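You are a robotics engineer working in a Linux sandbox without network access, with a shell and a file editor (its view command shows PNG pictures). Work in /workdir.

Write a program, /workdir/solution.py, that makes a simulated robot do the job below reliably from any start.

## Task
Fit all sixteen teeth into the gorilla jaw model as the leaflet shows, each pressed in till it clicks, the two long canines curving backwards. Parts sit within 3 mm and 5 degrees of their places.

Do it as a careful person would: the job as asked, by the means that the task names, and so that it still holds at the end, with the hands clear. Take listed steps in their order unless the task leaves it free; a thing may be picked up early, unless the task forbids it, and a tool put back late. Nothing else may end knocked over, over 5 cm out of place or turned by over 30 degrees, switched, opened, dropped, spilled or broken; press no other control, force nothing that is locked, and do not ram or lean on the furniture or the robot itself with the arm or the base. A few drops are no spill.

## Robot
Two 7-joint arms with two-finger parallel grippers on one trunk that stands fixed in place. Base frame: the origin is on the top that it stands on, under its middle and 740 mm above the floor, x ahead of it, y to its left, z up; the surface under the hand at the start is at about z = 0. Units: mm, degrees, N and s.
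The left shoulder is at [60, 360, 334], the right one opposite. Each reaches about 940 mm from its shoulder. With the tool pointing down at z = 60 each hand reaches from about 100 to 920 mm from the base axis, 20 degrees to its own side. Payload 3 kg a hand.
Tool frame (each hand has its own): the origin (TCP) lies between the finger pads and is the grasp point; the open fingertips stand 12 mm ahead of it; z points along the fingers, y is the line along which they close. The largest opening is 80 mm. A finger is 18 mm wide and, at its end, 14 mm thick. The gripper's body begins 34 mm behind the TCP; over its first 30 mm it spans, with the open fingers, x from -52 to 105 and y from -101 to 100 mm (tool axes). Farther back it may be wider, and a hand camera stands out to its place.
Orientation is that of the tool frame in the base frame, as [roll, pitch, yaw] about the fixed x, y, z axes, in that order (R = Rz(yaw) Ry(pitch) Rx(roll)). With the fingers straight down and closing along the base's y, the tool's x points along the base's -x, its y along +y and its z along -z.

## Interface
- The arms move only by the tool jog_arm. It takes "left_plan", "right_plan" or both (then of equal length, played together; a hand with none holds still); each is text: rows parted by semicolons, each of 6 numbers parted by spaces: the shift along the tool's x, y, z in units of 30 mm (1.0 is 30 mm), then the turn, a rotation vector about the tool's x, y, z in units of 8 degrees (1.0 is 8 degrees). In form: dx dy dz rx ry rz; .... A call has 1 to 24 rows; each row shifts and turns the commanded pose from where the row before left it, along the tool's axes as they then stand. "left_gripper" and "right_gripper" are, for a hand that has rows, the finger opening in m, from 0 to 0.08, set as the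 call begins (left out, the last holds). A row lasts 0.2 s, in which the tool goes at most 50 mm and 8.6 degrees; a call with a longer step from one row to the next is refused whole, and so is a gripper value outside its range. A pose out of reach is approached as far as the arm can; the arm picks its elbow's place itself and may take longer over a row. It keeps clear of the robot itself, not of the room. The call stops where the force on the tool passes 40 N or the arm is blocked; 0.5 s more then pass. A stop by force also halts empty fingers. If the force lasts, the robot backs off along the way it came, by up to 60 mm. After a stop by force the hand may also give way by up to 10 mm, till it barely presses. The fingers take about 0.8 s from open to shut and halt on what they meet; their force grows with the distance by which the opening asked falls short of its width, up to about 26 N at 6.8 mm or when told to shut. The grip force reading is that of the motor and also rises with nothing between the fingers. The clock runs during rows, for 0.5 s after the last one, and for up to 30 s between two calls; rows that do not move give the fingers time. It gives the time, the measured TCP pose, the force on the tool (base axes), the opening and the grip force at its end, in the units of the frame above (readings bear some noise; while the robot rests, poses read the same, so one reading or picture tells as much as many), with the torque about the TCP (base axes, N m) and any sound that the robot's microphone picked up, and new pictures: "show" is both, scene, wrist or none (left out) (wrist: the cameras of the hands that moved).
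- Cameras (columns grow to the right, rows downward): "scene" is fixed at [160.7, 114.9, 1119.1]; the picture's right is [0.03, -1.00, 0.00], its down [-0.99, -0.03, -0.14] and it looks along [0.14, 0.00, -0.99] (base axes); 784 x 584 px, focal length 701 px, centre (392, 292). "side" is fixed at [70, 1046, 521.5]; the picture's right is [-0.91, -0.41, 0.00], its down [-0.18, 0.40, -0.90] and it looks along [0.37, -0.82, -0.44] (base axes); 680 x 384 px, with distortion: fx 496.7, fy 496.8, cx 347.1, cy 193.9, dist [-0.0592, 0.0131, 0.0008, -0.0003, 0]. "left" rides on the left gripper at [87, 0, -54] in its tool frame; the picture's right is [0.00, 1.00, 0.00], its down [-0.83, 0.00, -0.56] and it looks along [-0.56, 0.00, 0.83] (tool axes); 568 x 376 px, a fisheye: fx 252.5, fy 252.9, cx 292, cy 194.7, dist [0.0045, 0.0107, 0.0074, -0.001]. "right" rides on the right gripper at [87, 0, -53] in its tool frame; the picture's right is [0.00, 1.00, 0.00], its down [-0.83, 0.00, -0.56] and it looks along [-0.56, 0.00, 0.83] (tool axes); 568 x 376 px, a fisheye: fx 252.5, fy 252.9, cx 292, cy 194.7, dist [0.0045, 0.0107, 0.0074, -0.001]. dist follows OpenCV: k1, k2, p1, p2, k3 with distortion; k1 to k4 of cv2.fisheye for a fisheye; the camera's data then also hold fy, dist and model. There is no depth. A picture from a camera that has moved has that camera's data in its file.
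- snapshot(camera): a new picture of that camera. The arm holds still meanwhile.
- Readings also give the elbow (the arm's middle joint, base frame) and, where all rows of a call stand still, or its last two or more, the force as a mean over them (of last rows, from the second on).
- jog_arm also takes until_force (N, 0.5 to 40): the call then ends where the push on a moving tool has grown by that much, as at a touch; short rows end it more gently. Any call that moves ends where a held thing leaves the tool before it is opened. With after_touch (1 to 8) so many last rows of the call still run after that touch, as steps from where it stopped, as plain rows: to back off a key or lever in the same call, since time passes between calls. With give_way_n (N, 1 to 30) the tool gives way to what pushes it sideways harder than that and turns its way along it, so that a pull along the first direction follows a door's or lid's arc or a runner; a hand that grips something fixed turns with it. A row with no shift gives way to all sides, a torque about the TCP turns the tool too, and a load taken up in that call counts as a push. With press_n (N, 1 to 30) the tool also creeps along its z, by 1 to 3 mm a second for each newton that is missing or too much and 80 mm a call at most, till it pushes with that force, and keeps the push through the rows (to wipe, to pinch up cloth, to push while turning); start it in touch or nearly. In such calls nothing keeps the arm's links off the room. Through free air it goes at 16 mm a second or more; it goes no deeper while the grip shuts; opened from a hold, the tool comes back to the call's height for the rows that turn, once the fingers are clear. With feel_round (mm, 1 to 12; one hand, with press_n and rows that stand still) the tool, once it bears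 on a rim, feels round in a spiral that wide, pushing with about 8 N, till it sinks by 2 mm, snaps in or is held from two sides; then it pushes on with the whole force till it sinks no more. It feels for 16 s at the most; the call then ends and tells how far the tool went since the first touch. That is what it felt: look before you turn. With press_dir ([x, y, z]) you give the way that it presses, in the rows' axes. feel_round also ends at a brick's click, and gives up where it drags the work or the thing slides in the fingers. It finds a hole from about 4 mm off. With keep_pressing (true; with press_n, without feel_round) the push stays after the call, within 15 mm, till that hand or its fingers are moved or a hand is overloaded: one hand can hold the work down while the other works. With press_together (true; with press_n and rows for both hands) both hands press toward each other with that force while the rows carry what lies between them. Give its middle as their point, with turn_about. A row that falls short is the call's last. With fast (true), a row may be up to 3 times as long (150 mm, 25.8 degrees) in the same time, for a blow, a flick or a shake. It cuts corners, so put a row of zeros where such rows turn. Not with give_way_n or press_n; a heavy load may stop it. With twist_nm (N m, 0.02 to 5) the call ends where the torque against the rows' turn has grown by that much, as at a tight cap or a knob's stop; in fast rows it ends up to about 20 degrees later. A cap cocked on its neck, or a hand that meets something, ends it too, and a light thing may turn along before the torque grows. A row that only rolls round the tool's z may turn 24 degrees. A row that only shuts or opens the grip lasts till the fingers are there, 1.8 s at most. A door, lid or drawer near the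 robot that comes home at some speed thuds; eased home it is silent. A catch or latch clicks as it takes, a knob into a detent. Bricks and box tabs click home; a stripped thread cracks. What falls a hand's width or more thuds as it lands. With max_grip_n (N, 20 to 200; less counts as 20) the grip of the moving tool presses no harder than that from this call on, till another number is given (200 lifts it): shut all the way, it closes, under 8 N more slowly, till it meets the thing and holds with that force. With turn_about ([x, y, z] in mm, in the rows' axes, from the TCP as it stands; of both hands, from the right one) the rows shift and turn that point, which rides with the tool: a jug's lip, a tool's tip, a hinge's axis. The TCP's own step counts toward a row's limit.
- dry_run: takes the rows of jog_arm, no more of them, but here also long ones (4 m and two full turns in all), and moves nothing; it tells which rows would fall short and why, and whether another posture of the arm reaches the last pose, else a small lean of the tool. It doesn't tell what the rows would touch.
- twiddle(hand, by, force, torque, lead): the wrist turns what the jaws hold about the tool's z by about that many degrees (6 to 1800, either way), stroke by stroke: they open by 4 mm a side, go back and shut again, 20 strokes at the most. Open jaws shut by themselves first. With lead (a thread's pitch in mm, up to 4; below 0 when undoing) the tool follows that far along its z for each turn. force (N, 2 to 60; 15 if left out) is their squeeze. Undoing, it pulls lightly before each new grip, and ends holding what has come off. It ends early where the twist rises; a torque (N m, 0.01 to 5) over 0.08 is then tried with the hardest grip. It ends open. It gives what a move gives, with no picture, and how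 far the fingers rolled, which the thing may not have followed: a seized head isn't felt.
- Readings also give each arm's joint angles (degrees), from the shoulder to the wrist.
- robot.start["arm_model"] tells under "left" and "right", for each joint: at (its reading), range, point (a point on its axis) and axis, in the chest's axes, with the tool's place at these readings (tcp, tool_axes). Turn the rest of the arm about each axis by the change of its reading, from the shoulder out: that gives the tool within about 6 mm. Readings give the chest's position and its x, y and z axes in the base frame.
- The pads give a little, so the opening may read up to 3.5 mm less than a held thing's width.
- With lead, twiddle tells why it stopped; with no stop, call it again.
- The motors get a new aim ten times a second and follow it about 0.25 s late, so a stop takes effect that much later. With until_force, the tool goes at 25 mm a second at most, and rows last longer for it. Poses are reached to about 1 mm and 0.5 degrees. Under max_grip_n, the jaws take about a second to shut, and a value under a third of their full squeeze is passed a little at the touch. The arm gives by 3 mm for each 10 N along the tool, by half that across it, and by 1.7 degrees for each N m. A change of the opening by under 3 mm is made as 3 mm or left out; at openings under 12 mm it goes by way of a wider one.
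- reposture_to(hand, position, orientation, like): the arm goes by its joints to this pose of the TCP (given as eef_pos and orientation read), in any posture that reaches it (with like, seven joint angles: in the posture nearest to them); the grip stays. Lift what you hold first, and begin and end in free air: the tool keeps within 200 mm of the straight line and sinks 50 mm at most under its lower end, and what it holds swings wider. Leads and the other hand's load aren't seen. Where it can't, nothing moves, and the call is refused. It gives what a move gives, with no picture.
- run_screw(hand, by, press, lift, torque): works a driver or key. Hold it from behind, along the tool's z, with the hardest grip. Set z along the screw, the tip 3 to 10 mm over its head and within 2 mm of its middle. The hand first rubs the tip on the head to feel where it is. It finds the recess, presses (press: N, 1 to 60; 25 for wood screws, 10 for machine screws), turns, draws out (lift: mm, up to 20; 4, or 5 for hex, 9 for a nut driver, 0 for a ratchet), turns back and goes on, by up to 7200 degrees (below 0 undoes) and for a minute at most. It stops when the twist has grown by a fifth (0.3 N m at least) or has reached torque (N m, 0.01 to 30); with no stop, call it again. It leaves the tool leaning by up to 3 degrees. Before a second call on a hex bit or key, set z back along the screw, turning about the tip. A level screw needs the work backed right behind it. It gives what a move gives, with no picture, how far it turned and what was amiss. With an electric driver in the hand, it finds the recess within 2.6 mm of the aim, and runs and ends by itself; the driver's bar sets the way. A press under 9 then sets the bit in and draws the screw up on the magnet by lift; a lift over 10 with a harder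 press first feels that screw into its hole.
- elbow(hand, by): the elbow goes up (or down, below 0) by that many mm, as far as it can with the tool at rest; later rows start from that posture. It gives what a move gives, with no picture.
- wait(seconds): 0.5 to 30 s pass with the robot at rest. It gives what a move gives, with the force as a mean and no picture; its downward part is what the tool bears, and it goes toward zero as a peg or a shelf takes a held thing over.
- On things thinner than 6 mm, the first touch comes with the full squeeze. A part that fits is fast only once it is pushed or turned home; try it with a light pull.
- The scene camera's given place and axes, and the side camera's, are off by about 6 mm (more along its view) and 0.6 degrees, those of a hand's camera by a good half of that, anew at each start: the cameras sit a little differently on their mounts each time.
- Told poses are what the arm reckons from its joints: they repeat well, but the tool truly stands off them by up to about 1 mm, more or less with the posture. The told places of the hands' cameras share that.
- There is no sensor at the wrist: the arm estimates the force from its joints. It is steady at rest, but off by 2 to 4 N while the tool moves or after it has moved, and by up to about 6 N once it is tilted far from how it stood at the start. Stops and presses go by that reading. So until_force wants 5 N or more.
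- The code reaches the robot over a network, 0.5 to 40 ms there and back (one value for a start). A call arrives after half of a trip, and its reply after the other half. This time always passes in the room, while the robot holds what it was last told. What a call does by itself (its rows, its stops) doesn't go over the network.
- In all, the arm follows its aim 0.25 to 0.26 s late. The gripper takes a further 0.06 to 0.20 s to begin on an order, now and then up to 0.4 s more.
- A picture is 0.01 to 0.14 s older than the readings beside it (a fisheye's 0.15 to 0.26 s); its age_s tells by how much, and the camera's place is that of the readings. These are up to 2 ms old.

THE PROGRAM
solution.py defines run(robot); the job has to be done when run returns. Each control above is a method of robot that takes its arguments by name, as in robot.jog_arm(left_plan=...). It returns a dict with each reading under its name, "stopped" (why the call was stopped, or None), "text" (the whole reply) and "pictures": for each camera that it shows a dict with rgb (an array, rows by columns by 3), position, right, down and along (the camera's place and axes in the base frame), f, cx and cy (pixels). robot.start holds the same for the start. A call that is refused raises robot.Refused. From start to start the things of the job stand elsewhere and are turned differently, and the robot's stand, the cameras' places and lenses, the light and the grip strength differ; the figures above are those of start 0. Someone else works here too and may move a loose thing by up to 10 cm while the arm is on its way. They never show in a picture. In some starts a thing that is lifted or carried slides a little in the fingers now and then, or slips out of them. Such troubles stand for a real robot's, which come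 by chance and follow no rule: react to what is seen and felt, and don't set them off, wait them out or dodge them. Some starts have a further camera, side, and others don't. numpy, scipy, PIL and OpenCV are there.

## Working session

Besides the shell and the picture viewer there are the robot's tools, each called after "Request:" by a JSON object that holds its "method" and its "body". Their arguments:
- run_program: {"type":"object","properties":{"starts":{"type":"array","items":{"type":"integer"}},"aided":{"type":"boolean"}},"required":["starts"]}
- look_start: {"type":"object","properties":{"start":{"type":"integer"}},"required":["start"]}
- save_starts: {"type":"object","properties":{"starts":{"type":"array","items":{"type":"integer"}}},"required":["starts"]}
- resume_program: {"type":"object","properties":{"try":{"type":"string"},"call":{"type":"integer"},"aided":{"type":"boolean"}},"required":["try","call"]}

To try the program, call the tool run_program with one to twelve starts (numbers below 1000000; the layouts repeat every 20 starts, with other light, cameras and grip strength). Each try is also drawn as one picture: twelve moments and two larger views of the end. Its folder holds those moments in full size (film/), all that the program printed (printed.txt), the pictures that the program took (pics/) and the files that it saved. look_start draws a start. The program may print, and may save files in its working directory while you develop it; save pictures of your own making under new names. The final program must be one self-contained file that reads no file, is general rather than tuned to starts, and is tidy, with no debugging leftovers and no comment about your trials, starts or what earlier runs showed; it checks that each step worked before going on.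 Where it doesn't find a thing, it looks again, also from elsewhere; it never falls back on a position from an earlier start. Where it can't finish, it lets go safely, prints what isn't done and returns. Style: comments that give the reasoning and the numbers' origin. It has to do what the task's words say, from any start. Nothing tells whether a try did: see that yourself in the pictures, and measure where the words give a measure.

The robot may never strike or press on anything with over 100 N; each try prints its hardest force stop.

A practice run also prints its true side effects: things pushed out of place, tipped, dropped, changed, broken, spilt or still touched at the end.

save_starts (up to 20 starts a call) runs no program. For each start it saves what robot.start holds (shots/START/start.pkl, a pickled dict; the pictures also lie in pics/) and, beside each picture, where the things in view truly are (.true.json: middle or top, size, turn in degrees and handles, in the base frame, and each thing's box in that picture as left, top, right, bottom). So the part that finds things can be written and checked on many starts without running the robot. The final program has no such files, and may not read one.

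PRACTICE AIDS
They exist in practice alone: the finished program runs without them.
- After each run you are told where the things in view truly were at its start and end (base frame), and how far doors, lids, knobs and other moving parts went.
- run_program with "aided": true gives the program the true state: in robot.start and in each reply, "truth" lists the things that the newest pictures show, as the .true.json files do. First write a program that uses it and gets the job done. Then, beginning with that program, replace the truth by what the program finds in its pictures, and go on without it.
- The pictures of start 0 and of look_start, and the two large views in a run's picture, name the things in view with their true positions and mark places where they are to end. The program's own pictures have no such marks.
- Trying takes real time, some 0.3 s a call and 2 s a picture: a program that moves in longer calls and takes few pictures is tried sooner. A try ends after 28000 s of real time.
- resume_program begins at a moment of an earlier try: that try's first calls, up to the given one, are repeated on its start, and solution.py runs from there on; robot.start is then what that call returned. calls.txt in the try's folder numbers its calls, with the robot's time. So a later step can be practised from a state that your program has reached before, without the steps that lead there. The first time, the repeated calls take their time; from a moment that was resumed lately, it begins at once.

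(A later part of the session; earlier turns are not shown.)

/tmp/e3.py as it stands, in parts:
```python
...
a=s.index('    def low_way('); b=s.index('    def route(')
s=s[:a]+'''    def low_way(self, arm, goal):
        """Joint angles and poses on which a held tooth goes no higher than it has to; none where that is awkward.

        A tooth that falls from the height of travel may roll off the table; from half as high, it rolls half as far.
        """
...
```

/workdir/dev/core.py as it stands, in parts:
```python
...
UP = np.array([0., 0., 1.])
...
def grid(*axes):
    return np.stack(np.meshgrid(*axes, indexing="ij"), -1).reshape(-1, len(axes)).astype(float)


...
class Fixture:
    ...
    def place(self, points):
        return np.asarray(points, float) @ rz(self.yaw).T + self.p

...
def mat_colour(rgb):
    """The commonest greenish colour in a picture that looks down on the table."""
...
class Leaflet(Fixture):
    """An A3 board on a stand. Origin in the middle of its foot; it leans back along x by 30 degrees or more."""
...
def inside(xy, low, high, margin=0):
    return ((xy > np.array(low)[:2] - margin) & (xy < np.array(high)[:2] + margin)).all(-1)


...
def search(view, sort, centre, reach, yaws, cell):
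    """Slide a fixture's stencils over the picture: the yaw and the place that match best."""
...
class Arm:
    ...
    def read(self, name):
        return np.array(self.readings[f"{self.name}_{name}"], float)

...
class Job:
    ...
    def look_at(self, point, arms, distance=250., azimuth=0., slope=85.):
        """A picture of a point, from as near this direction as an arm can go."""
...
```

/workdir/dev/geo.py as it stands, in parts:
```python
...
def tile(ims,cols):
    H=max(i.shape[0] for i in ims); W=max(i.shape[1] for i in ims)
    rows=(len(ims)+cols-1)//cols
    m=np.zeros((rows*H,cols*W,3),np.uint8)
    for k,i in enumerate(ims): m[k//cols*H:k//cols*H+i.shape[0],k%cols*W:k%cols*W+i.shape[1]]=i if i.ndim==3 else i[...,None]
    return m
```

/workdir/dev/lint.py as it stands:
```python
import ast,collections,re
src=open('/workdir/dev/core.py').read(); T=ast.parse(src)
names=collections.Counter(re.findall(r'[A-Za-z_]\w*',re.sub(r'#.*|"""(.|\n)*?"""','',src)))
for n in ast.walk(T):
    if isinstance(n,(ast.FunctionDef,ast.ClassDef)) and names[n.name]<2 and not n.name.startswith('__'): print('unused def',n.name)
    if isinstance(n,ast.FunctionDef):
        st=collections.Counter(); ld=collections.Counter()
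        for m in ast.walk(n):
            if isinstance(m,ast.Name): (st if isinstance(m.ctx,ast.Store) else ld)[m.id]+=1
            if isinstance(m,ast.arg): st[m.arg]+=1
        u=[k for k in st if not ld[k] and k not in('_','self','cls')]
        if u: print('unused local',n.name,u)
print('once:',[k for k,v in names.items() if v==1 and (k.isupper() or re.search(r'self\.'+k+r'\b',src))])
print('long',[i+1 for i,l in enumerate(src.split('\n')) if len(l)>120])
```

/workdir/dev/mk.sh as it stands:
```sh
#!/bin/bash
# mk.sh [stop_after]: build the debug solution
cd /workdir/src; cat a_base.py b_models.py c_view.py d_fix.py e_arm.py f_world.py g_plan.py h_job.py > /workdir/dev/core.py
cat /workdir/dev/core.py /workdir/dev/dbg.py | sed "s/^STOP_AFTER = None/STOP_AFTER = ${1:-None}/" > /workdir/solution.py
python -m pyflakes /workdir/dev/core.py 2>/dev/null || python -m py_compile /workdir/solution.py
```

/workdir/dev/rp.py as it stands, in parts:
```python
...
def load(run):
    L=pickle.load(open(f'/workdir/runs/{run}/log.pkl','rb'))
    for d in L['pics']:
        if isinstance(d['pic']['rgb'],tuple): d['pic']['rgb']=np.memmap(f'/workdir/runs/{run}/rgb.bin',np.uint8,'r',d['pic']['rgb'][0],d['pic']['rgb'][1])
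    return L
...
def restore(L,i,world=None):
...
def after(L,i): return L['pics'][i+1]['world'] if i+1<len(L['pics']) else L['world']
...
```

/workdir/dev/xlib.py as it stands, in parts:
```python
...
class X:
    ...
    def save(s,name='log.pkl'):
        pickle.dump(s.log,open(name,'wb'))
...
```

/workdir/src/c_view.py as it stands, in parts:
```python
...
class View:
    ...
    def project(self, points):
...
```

View /workdir/v/o.png

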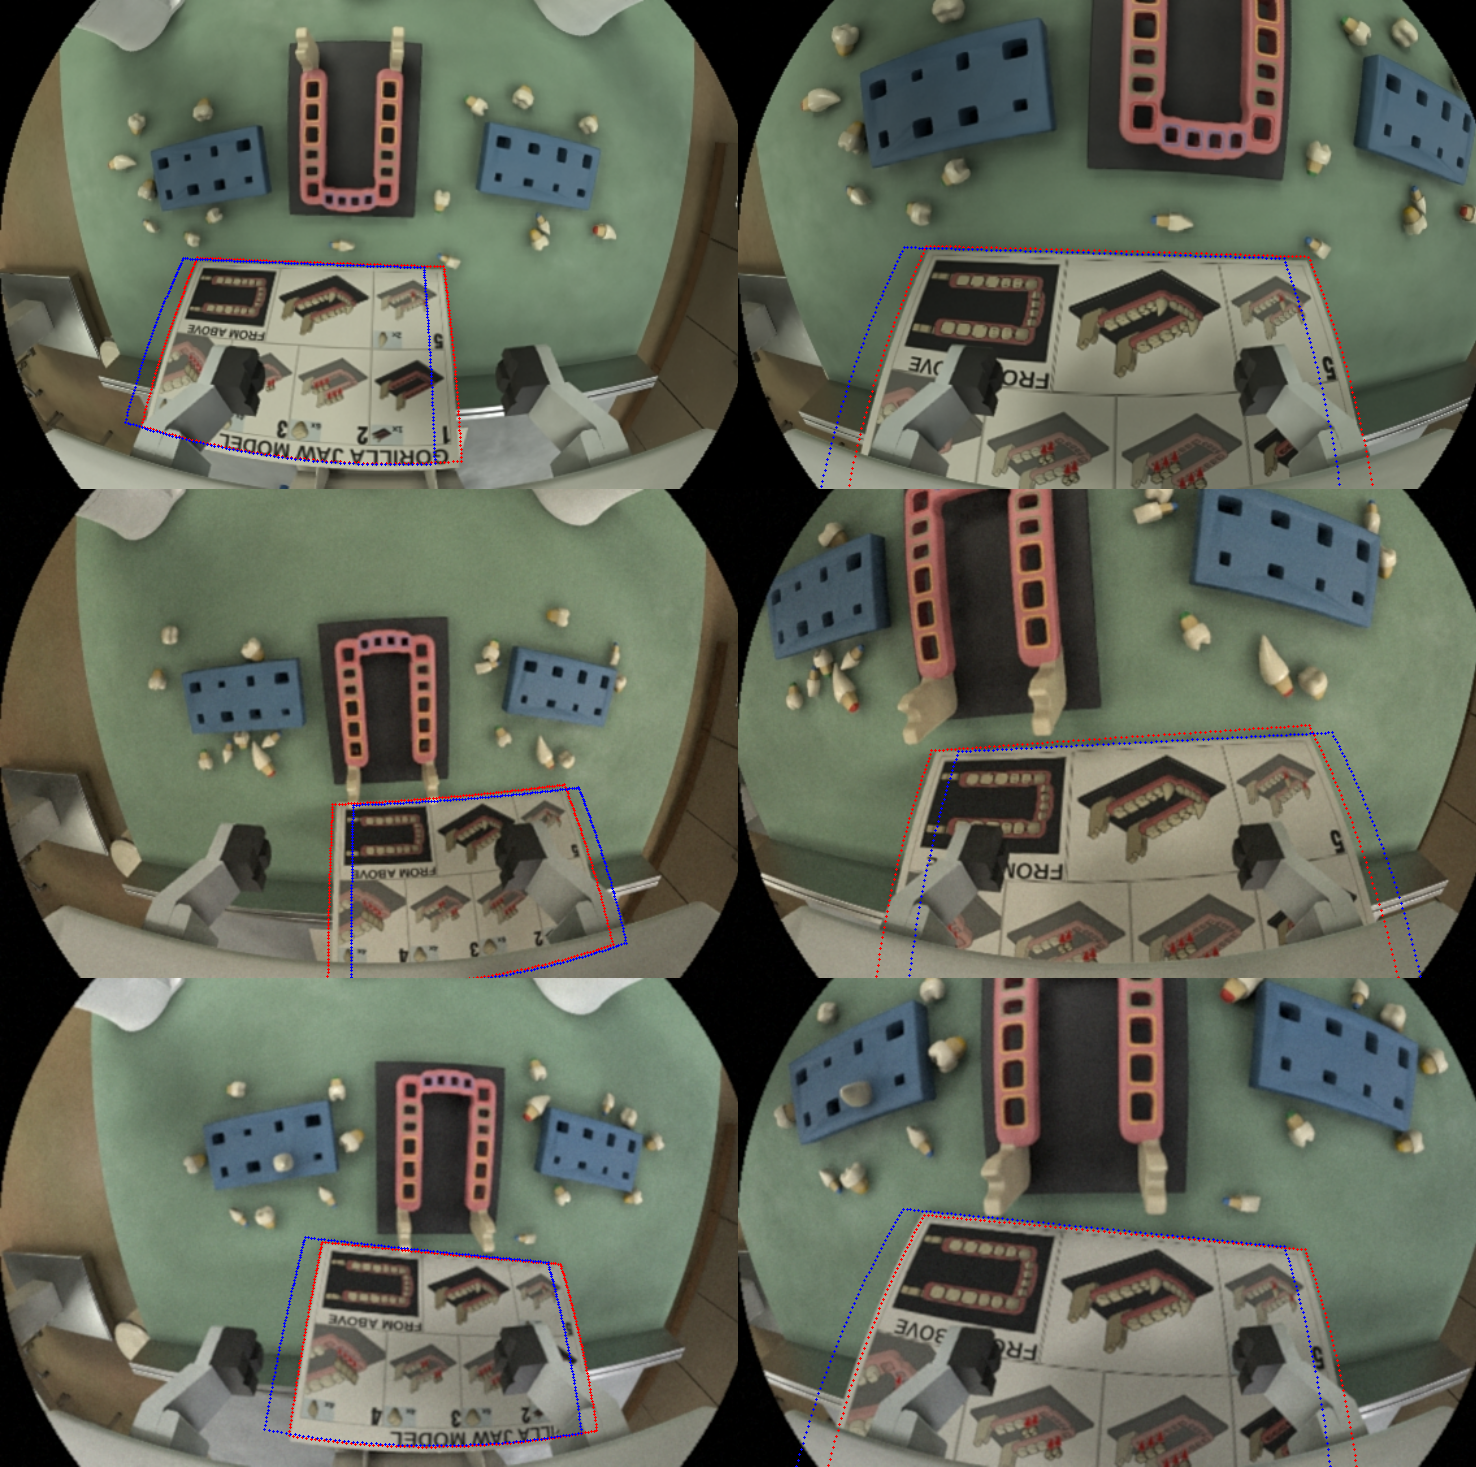

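```bash
cd /workdir; python - <<'E'
import sys; sys.path.insert(0,'/workdir/dev'); from ed import sub
sub('d_fix','''    return [(0, ["grey", "ivory", "dark", "root", "gum"],
             lambda xy: 2 * inside(xy, (0, -212), (80, 212)) - 1. * inside(xy, (-40, -260), (80, 260)))]''',
'''    # The mat beside the board counts only at its foot: higher up it is nearer to the camera and looks wider.
    return [(0, ["grey", "ivory", "dark", "root", "gum"],
             lambda xy: np.where(inside(xy, (0, -212), (80, 212)), 1., -1. * inside(xy, (-40, -260), (20, 260))))]''')
E
bash dev/mk.sh 0; cat > dev/t59.py <<'E'
import sys,glob; sys.argv=sys.argv[:1]
exec(open('/workdir/dev/rp.py').read().split("if __name__")[0])
ims=[]
for run in sorted(glob.glob('/workdir/runs/058_*')):
    L=load(run.split('/')[-1]); idx=[0]+[i for i,d in enumerate(L['pics']) if i and 'survey' in d['where'] and 'survey_side' not in d['where']]
    job,arm,v0=restore(L,0,after(L,0)); a=search(v0, Leaflet, (580, 0), (160, 450), range(-20, 21, 2), 5)
    job,arm,v=restore(L,idx[1],after(L,idx[1])); b=search(v,Leaflet,a[1],(36,36),a[0]+np.arange(-8,9)/2,1.5)
    print(run[-9:],after(L,0)['leaflet'][:2],a,b[0]-a[0],b[1]-a[1])
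    im=np.clip(cv2.resize(v.rgb,None,fx=1.3,fy=1.3),0,255)
    for w,c in ((a,(255,0,0)),(b,(0,0,255))):
        lf=Leaflet(*w,[])
        P=lf.place(np.vstack([grid(np.linspace(0,300,60),[-215,215]),grid([0,300],np.linspace(-215,215,80))])@[[.5,0,.866],[0,1,0]])
        for u in (v.project(P)+.5)*1.3-.5:
            if abs(u).max()<5000: cv2.circle(im,(int(round(u[0])),int(round(u[1]))),1,c,-1)
    ims.append(im[190:400])
geo.save('/workdir/v/o.png',geo.tile(ims,2))
E
python dev/t59.py
```

```text
start1007 (-2, array([520, -60,   0])) (-2, array([520, -65,   0])) 0.0 [3. 6. 0.]
start1009 (0, array([595, 105,   0])) (0, array([595, 105,   0])) 1.0 [ 1.5 -9.   0. ]
start1010 (2, array([590,   5,   0])) (2, array([590,   5,   0])) 1.5 [  7.5 -10.5   0. ]
start1011 (4, array([600, 180,   0])) (4, array([600, 180,   0])) -1.0 [6.  1.5 0. ]
start1012 (-4, array([550,  80,   0])) (-4, array([550,  80,   0])) 0.5 [ 1.5 -4.5  0. ]
start1013 (0, array([525, -15,   0])) (0, array([525, -15,   0])) 0.5 [ 9. -3.  0.]
start1014 (-2, array([560, -45,   0])) (-2, array([560, -45,   0])) 0.5 [3. 0. 0.]
start1017 (-4, array([605, -30,   0])) (-4, array([605, -30,   0])) 0.0 [-4.5  0.   0. ]
start1021 (2, array([610,  -5,   0])) (2, array([610,   0,   0])) -0.5 [-1.5 -1.5  0. ]
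_start248 (-6, array([545, 170,   0])) (-6, array([545, 175,   0])) -0.5 [-3. -9.  0.]
```

View /workdir/v/o.png

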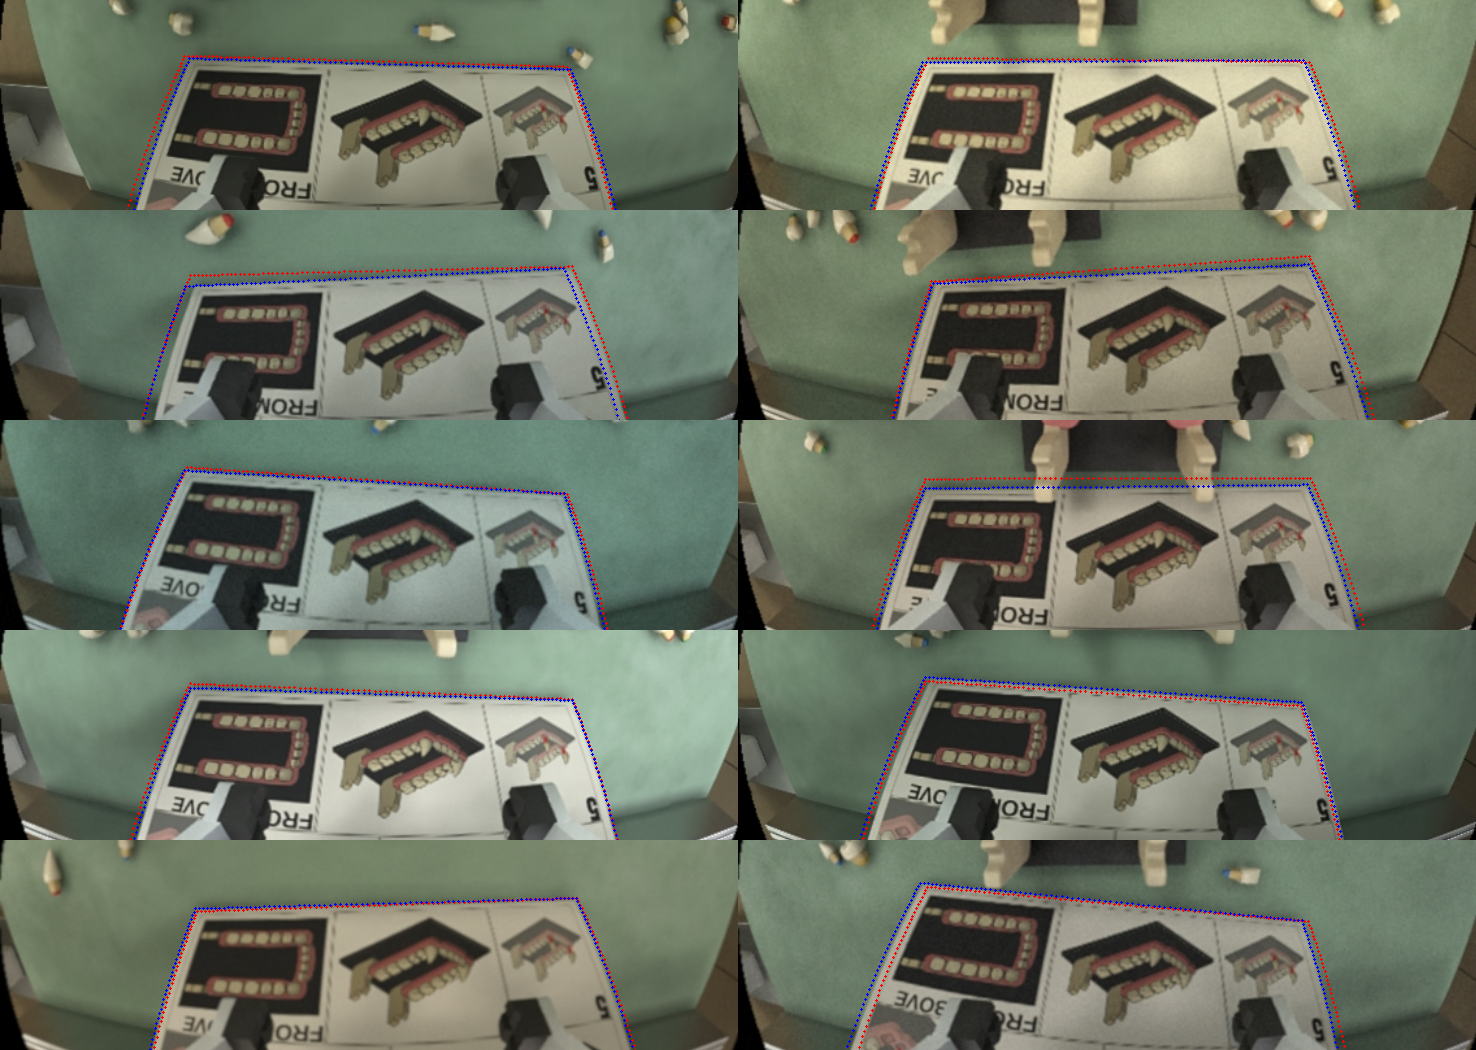

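```bash
cd /workdir; python - <<'E'
import sys; sys.path.insert(0,'/workdir/dev'); from ed import sub
sub('h_job','leaflet.p, (36, 36), leaflet.yaw','leaflet.p, (24, 12), leaflet.yaw')
E
bash dev/mk.sh 0; grep -n 'mat_colour\|\.mat\b' dev/core.py; sed -n '/^def mat_colour/,/^class /p' dev/core.py | head -70; sed -n '/^class View/,/def project/p' dev/core.py;  cat > dev/t60.py <<'E'
import sys,glob; sys.argv=sys.argv[:1]
exec(open('/workdir/dev/rp.py').read().split("if __name__")[0])
np.set_printoptions(precision=3)
for run in sorted(glob.glob('/workdir/runs/058_*')):
    L=load(run.split('/')[-1]); c=[mat_colour(L['pics'][i]['pic']['rgb'].astype(np.float32)) for i in (0,1,4)]
    print(run[-9:],*c, c[0]/c[1])
E
python dev/t60.py
```

```text
277:def mat_colour(rgb):
327:        self.mat = mat_colour(self.rgb) if mat is None else mat
328:        self.shows = shows = classify(self.rgb, self.mat)
874:        self.mat = None           # the mat's colour in the camera's first picture; later ones may not show it
1014:        view = View(dict(self.readings["pictures"][self.name], position=p + R @ self.eye), self.mount, self.mat)
1015:        self.mat = view.mat
def mat_colour(rgb):
    """The commonest greenish colour in a picture that looks down on the table."""
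    pixels = colours(rgb)[::4, ::4].reshape(-1, 3)
    pixels = pixels[(pixels[:, 0] < -.02) & (pixels[:, 1] < -.02) & (pixels[:, 2] > 3.7)]  # greenish and lit
    if len(pixels) < 100:
        raise Setback("the picture shows next to nothing of the mat")
    mat = np.median(pixels, 0)
    for _ in range(3):
        mat = np.median(pixels[np.argsort(length(pixels[:, :2] - mat[:2]))[:len(pixels) // 2]], 0)
    return mat


def classify(rgb, mat):
    """For each material, how likely each pixel is to show it."""
    pixels, odds = colours(rgb), {}
    for name, mean, spread in PALETTE:
        off = (pixels - np.float32(mat + mean)) / np.float32(spread)
        density = (1 + np.einsum("ijk,ijk->ij", off, off) / 5) ** -4 / np.float32(np.prod(spread))  # long-tailed
        odds[name] = odds.get(name, 0) + density
    total = sum(odds.values())
    return {name: value / total for name, value in odds.items()}


def sample(image, uv):
    uv = uv.astype(np.float32)
    return cv2.remap(image, uv[..., 0], uv[..., 1], cv2.INTER_LINEAR)


def blocked(eye, points, solids):
    """Which points lie behind or inside the solids, each a pose and boxes in its frame."""
    hit = np.zeros(len(points), bool)
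    for R, p, boxes in solids:
        start = (eye - p) @ R
        shares = (boxes[:, :, None] - start) / ((points - eye) @ R + 1e-9)
        enter, leave = shares.min(1).max(-1), shares.max(1).min(-1)
        hit |= ((enter < leave) & (enter < .99) & (leave > 0)).any(0)
    return hit


class View:
class View:
    """A picture with its camera. mount is the camera's shift and turn from its told place."""

    def __init__(self, picture, mount=np.zeros(6), mat=None):
        self.rgb = picture["rgb"].astype(np.float32)
        self.told_p = np.array(picture["position"], float)
        self.told_R = Rotation.from_matrix(np.c_[picture["right"], picture["down"], picture["along"]]).as_matrix()
        self.focal = np.array([picture["f"], picture.get("fy", picture["f"])])
        self.centre = np.array([picture["cx"], picture["cy"]])
        self.fisheye = np.r_[picture["dist"][::-1], 1] if picture.get("model") == "fisheye" else None
        self.remount(mount)
        self.mat = mat_colour(self.rgb) if mat is None else mat
        self.shows = shows = classify(self.rgb, self.mat)
        self.hand = []  # the hand's own solids, where it is in the picture
        # What a pixel says for (above 0) or against each label of a drawn tooth. Another tooth
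        # colour counts little against it, for blur mixes them, and so does a rack, which may hide it.
        tips = sum(shows[name] for name in TIPS)
        base = .7 * (shows["ivory"] + shows["root"] + shows["rack"] + shows["grey"]) - 1
        self.evidence = np.dstack([0 * base, 0 * base] + [base + .7 * tips + 1.3 * shows[n] for n in LABELS[2:4]]
                                  + [base - 2 * tips + 6 * shows[n] for n in TIPS])

    def remount(self, mount):
        self.R, self.p = self.told_R @ turn(mount[3:]), self.told_p + self.told_R @ mount[:3]

    def project(self, points):
start1007 [-0.167 -0.211  4.829] [-0.162 -0.212  4.721] [-0.169 -0.205  4.711] [1.03  0.994 1.023]
start1009 [-0.118 -0.236  5.155] [-0.121 -0.243  4.989] [-0.12  -0.236  4.971] [0.977 0.971 1.033]
start1010 [-0.191 -0.14   4.783] [-0.188 -0.141  4.836] [-0.192 -0.132  4.894] [1.017 0.997 0.989]
start1011 [-0.123 -0.228  4.794] [-0.119 -0.223  4.707] [-0.123 -0.221  4.739] [1.036 1.021 1.019]
start1012 [-0.257 -0.117  4.9  ] [-0.256 -0.122  4.802] [-0.26  -0.114  4.816] [1.005 0.957 1.02 ]
start1013 [-0.123 -0.184  4.919] [-0.125 -0.187  4.846] [-0.128 -0.181  4.864] [0.987 0.983 1.015]
start1014 [-0.169 -0.139  4.944] [-0.17  -0.144  4.895] [-0.168 -0.135  4.997] [0.994 0.967 1.01 ]
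start1017 [-0.18  -0.178  4.769] [-0.178 -0.174  4.684] [-0.179 -0.169  4.722] [1.01  1.019 1.018]
start1021 [-0.107 -0.215  4.901] [-0.108 -0.222  4.835] [-0.11  -0.212  4.83 ] [0.99  0.969 1.014]
_start248 [-0.152 -0.167  4.892] [-0.147 -0.164  4.692] [-0.157 -0.156  4.782] [1.029 1.018 1.043]
```

```bash
cd /workdir; grep -n -A18 '^PALETTE' dev/core.py; grep -n 'overview()\|self.survey\b\|self.survey(' dev/core.py; sed -n '/def fit_all/,$p' dev/core.py; sed -n 1,28p dev/core.py
```

```text
253:PALETTE = [
254-    ("mat", (0, 0, -.1), (.03, .035, .3)),
255-    ("rack", (-.13, .33, -.25), (.07, .06, .3)),
256-    ("gum", (.65, .14, 0), (.15, .07, .3)),
257-    ("dark", (.12, .15, -1.1), (.15, .15, .35)),
258-    ("grey", (.16, .15, .1), (.03, .025, .35)),
259-    ("ivory", (.18, .07, .25), (.035, .04, .3)),
260-    ("ivory", (.14, -.04, -.4), (.04, .04, .35)),  # in shade, lit by the mat
261-    ("root", (.28, -.16, .05), (.05, .08, .3)),
262-    ("root", (.23, -.22, -.35), (.05, .06, .3)),
263-    ("yellow", (.33, -.55, -.1), (.06, .2, .3)),
264-    ("green", (-.22, -.2, -.4), (.12, .08, .3)),
265-    ("blue", (-.3, .5, -.5), (.1, .1, .3)),
266-    ("red", (.8, -.02, -.4), (.2, .08, .3)),
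267-]
268-TIPS = ("yellow", "green", "blue", "red")
269-LABELS = ("none", "under", "ivory", "root") + TIPS
270-
271-
1771:        view = self.overview()
2149:        if not self.persist(self.survey):
    def fit_all(self, kind):
        searches = self.planner.doubt = 0
        for tooth in self.world.teeth:  # being moved out of another's way doesn't count against it
            tooth.failures = 0
        for _ in range(60):
            try:
                self.let_go()
                if not self.world.open_sockets(kind):
                    self.inspect()
                    if not self.world.open_sockets(kind):
                        return
                self.seek(120. * searches)
                if not self.advance(kind):
                    searches += 1
                    if searches == 3:
                        break
                    self.lost[kind] = 0
                    for tooth in self.world.teeth:  # nothing can be done as things seem: look afresh
                        tooth.trust *= tooth.kind != kind
            except Setback as setback:
                print(f"Beginning anew: {setback}.")
                self.planner.rethink()
                if self.planner.doubt > 20:  # so many in a row are no mere bad luck
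                    break
        print(f"Not every {kind} could be fitted; going on with the other teeth.")

    def persist(self, step):
        """Try a step up to three times."""
        for _ in range(3):
            try:
                step()
                return True
            except Setback as setback:
                print(f"Trying again: {setback}.")
        return False

    def run(self):
        if not self.persist(self.survey):
            print("Not done: the jaw and the racks weren't found, so no tooth is fitted.")
            return
        for kind in 2 * ORDER:  # what had to be left out may be within reach once the other teeth are out of its way
            if self.world.open_sockets(kind):
                self.fit_all(kind)
        self.persist(self.let_go)
        for arm in self.arms:
            self.persist(partial(self.travel, arm.rest))
        undone = [socket.kind for socket in self.world.jaw.holes if socket not in self.world.fitted]
        print(f"Not done: {', '.join(undone)}." if undone else "All sixteen teeth have clicked home.")


def run(robot):
    Job(robot).run()
"""Fit the sixteen teeth into the gorilla jaw model.

The teeth lie on their sides and have to go in root down, between neighbours
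that leave room for the fingers only across the row. So each one is moved twice:

1. A leaning hand takes it by the crown, leans the other way and stands it in a
   hole of one of the two blue racks.
2. An upright hand takes it from there, carries it to its socket and presses
   till it clicks.

A tooth that a leaning hand can't get at is first laid on a free spot. Every
grip and every insertion is aimed from a fresh picture and checked afterwards;
a tooth that is lost on the way is looked for and begun anew.

Units are mm, degrees and N. A pose is a rotation matrix R and a position p.
"""
import itertools
from contextlib import suppress
from copy import copy
from dataclasses import dataclass, replace
from functools import partial

import cv2
import numpy as np
from scipy import ndimage
from scipy.spatial import cKDTree
from scipy.spatial.transform import Rotation
```

```bash
cd /workdir; python - <<'E'
import sys; sys.path.insert(0,'/workdir/dev'); from ed import sub
sub('h_job','''        world, jaw = self.world, self.world.jaw
        views = [self.look_at(jaw.p + 50 * UP''','''        world, jaw = self.world, self.world.jaw
        arm.mat = None  # taken anew from working height: in the overview the mat looks brighter
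        views = [self.look_at(jaw.p + 50 * UP''')
sub('e_arm',"the mat's colour in the camera's first picture; later ones may not show it","the mat's colour in one of the camera's first pictures; later ones may not show it")
E
bash dev/mk.sh; cp dev/core.py solution.py; python dev/lint.py; cp solution.py dev/final_059.py; rm -rf /tmp/src_059; cp -r src /tmp/src_059; grep -c 'DEBUG\|pickle\|open(' solution.py; grep -n 'open(' solution.py; wc -l solution.py; rm -rf runs/058_*/rgb.bin.tmp; df -h /workdir | tail -1
```

```text
once: ['INTER_LINEAR', 'MORPH_OPEN', 'DIST_L2', 'TM_CCORR']
long []
0
2164 solution.py
/dev/vda        252G  3.2G   78G   4% /
```

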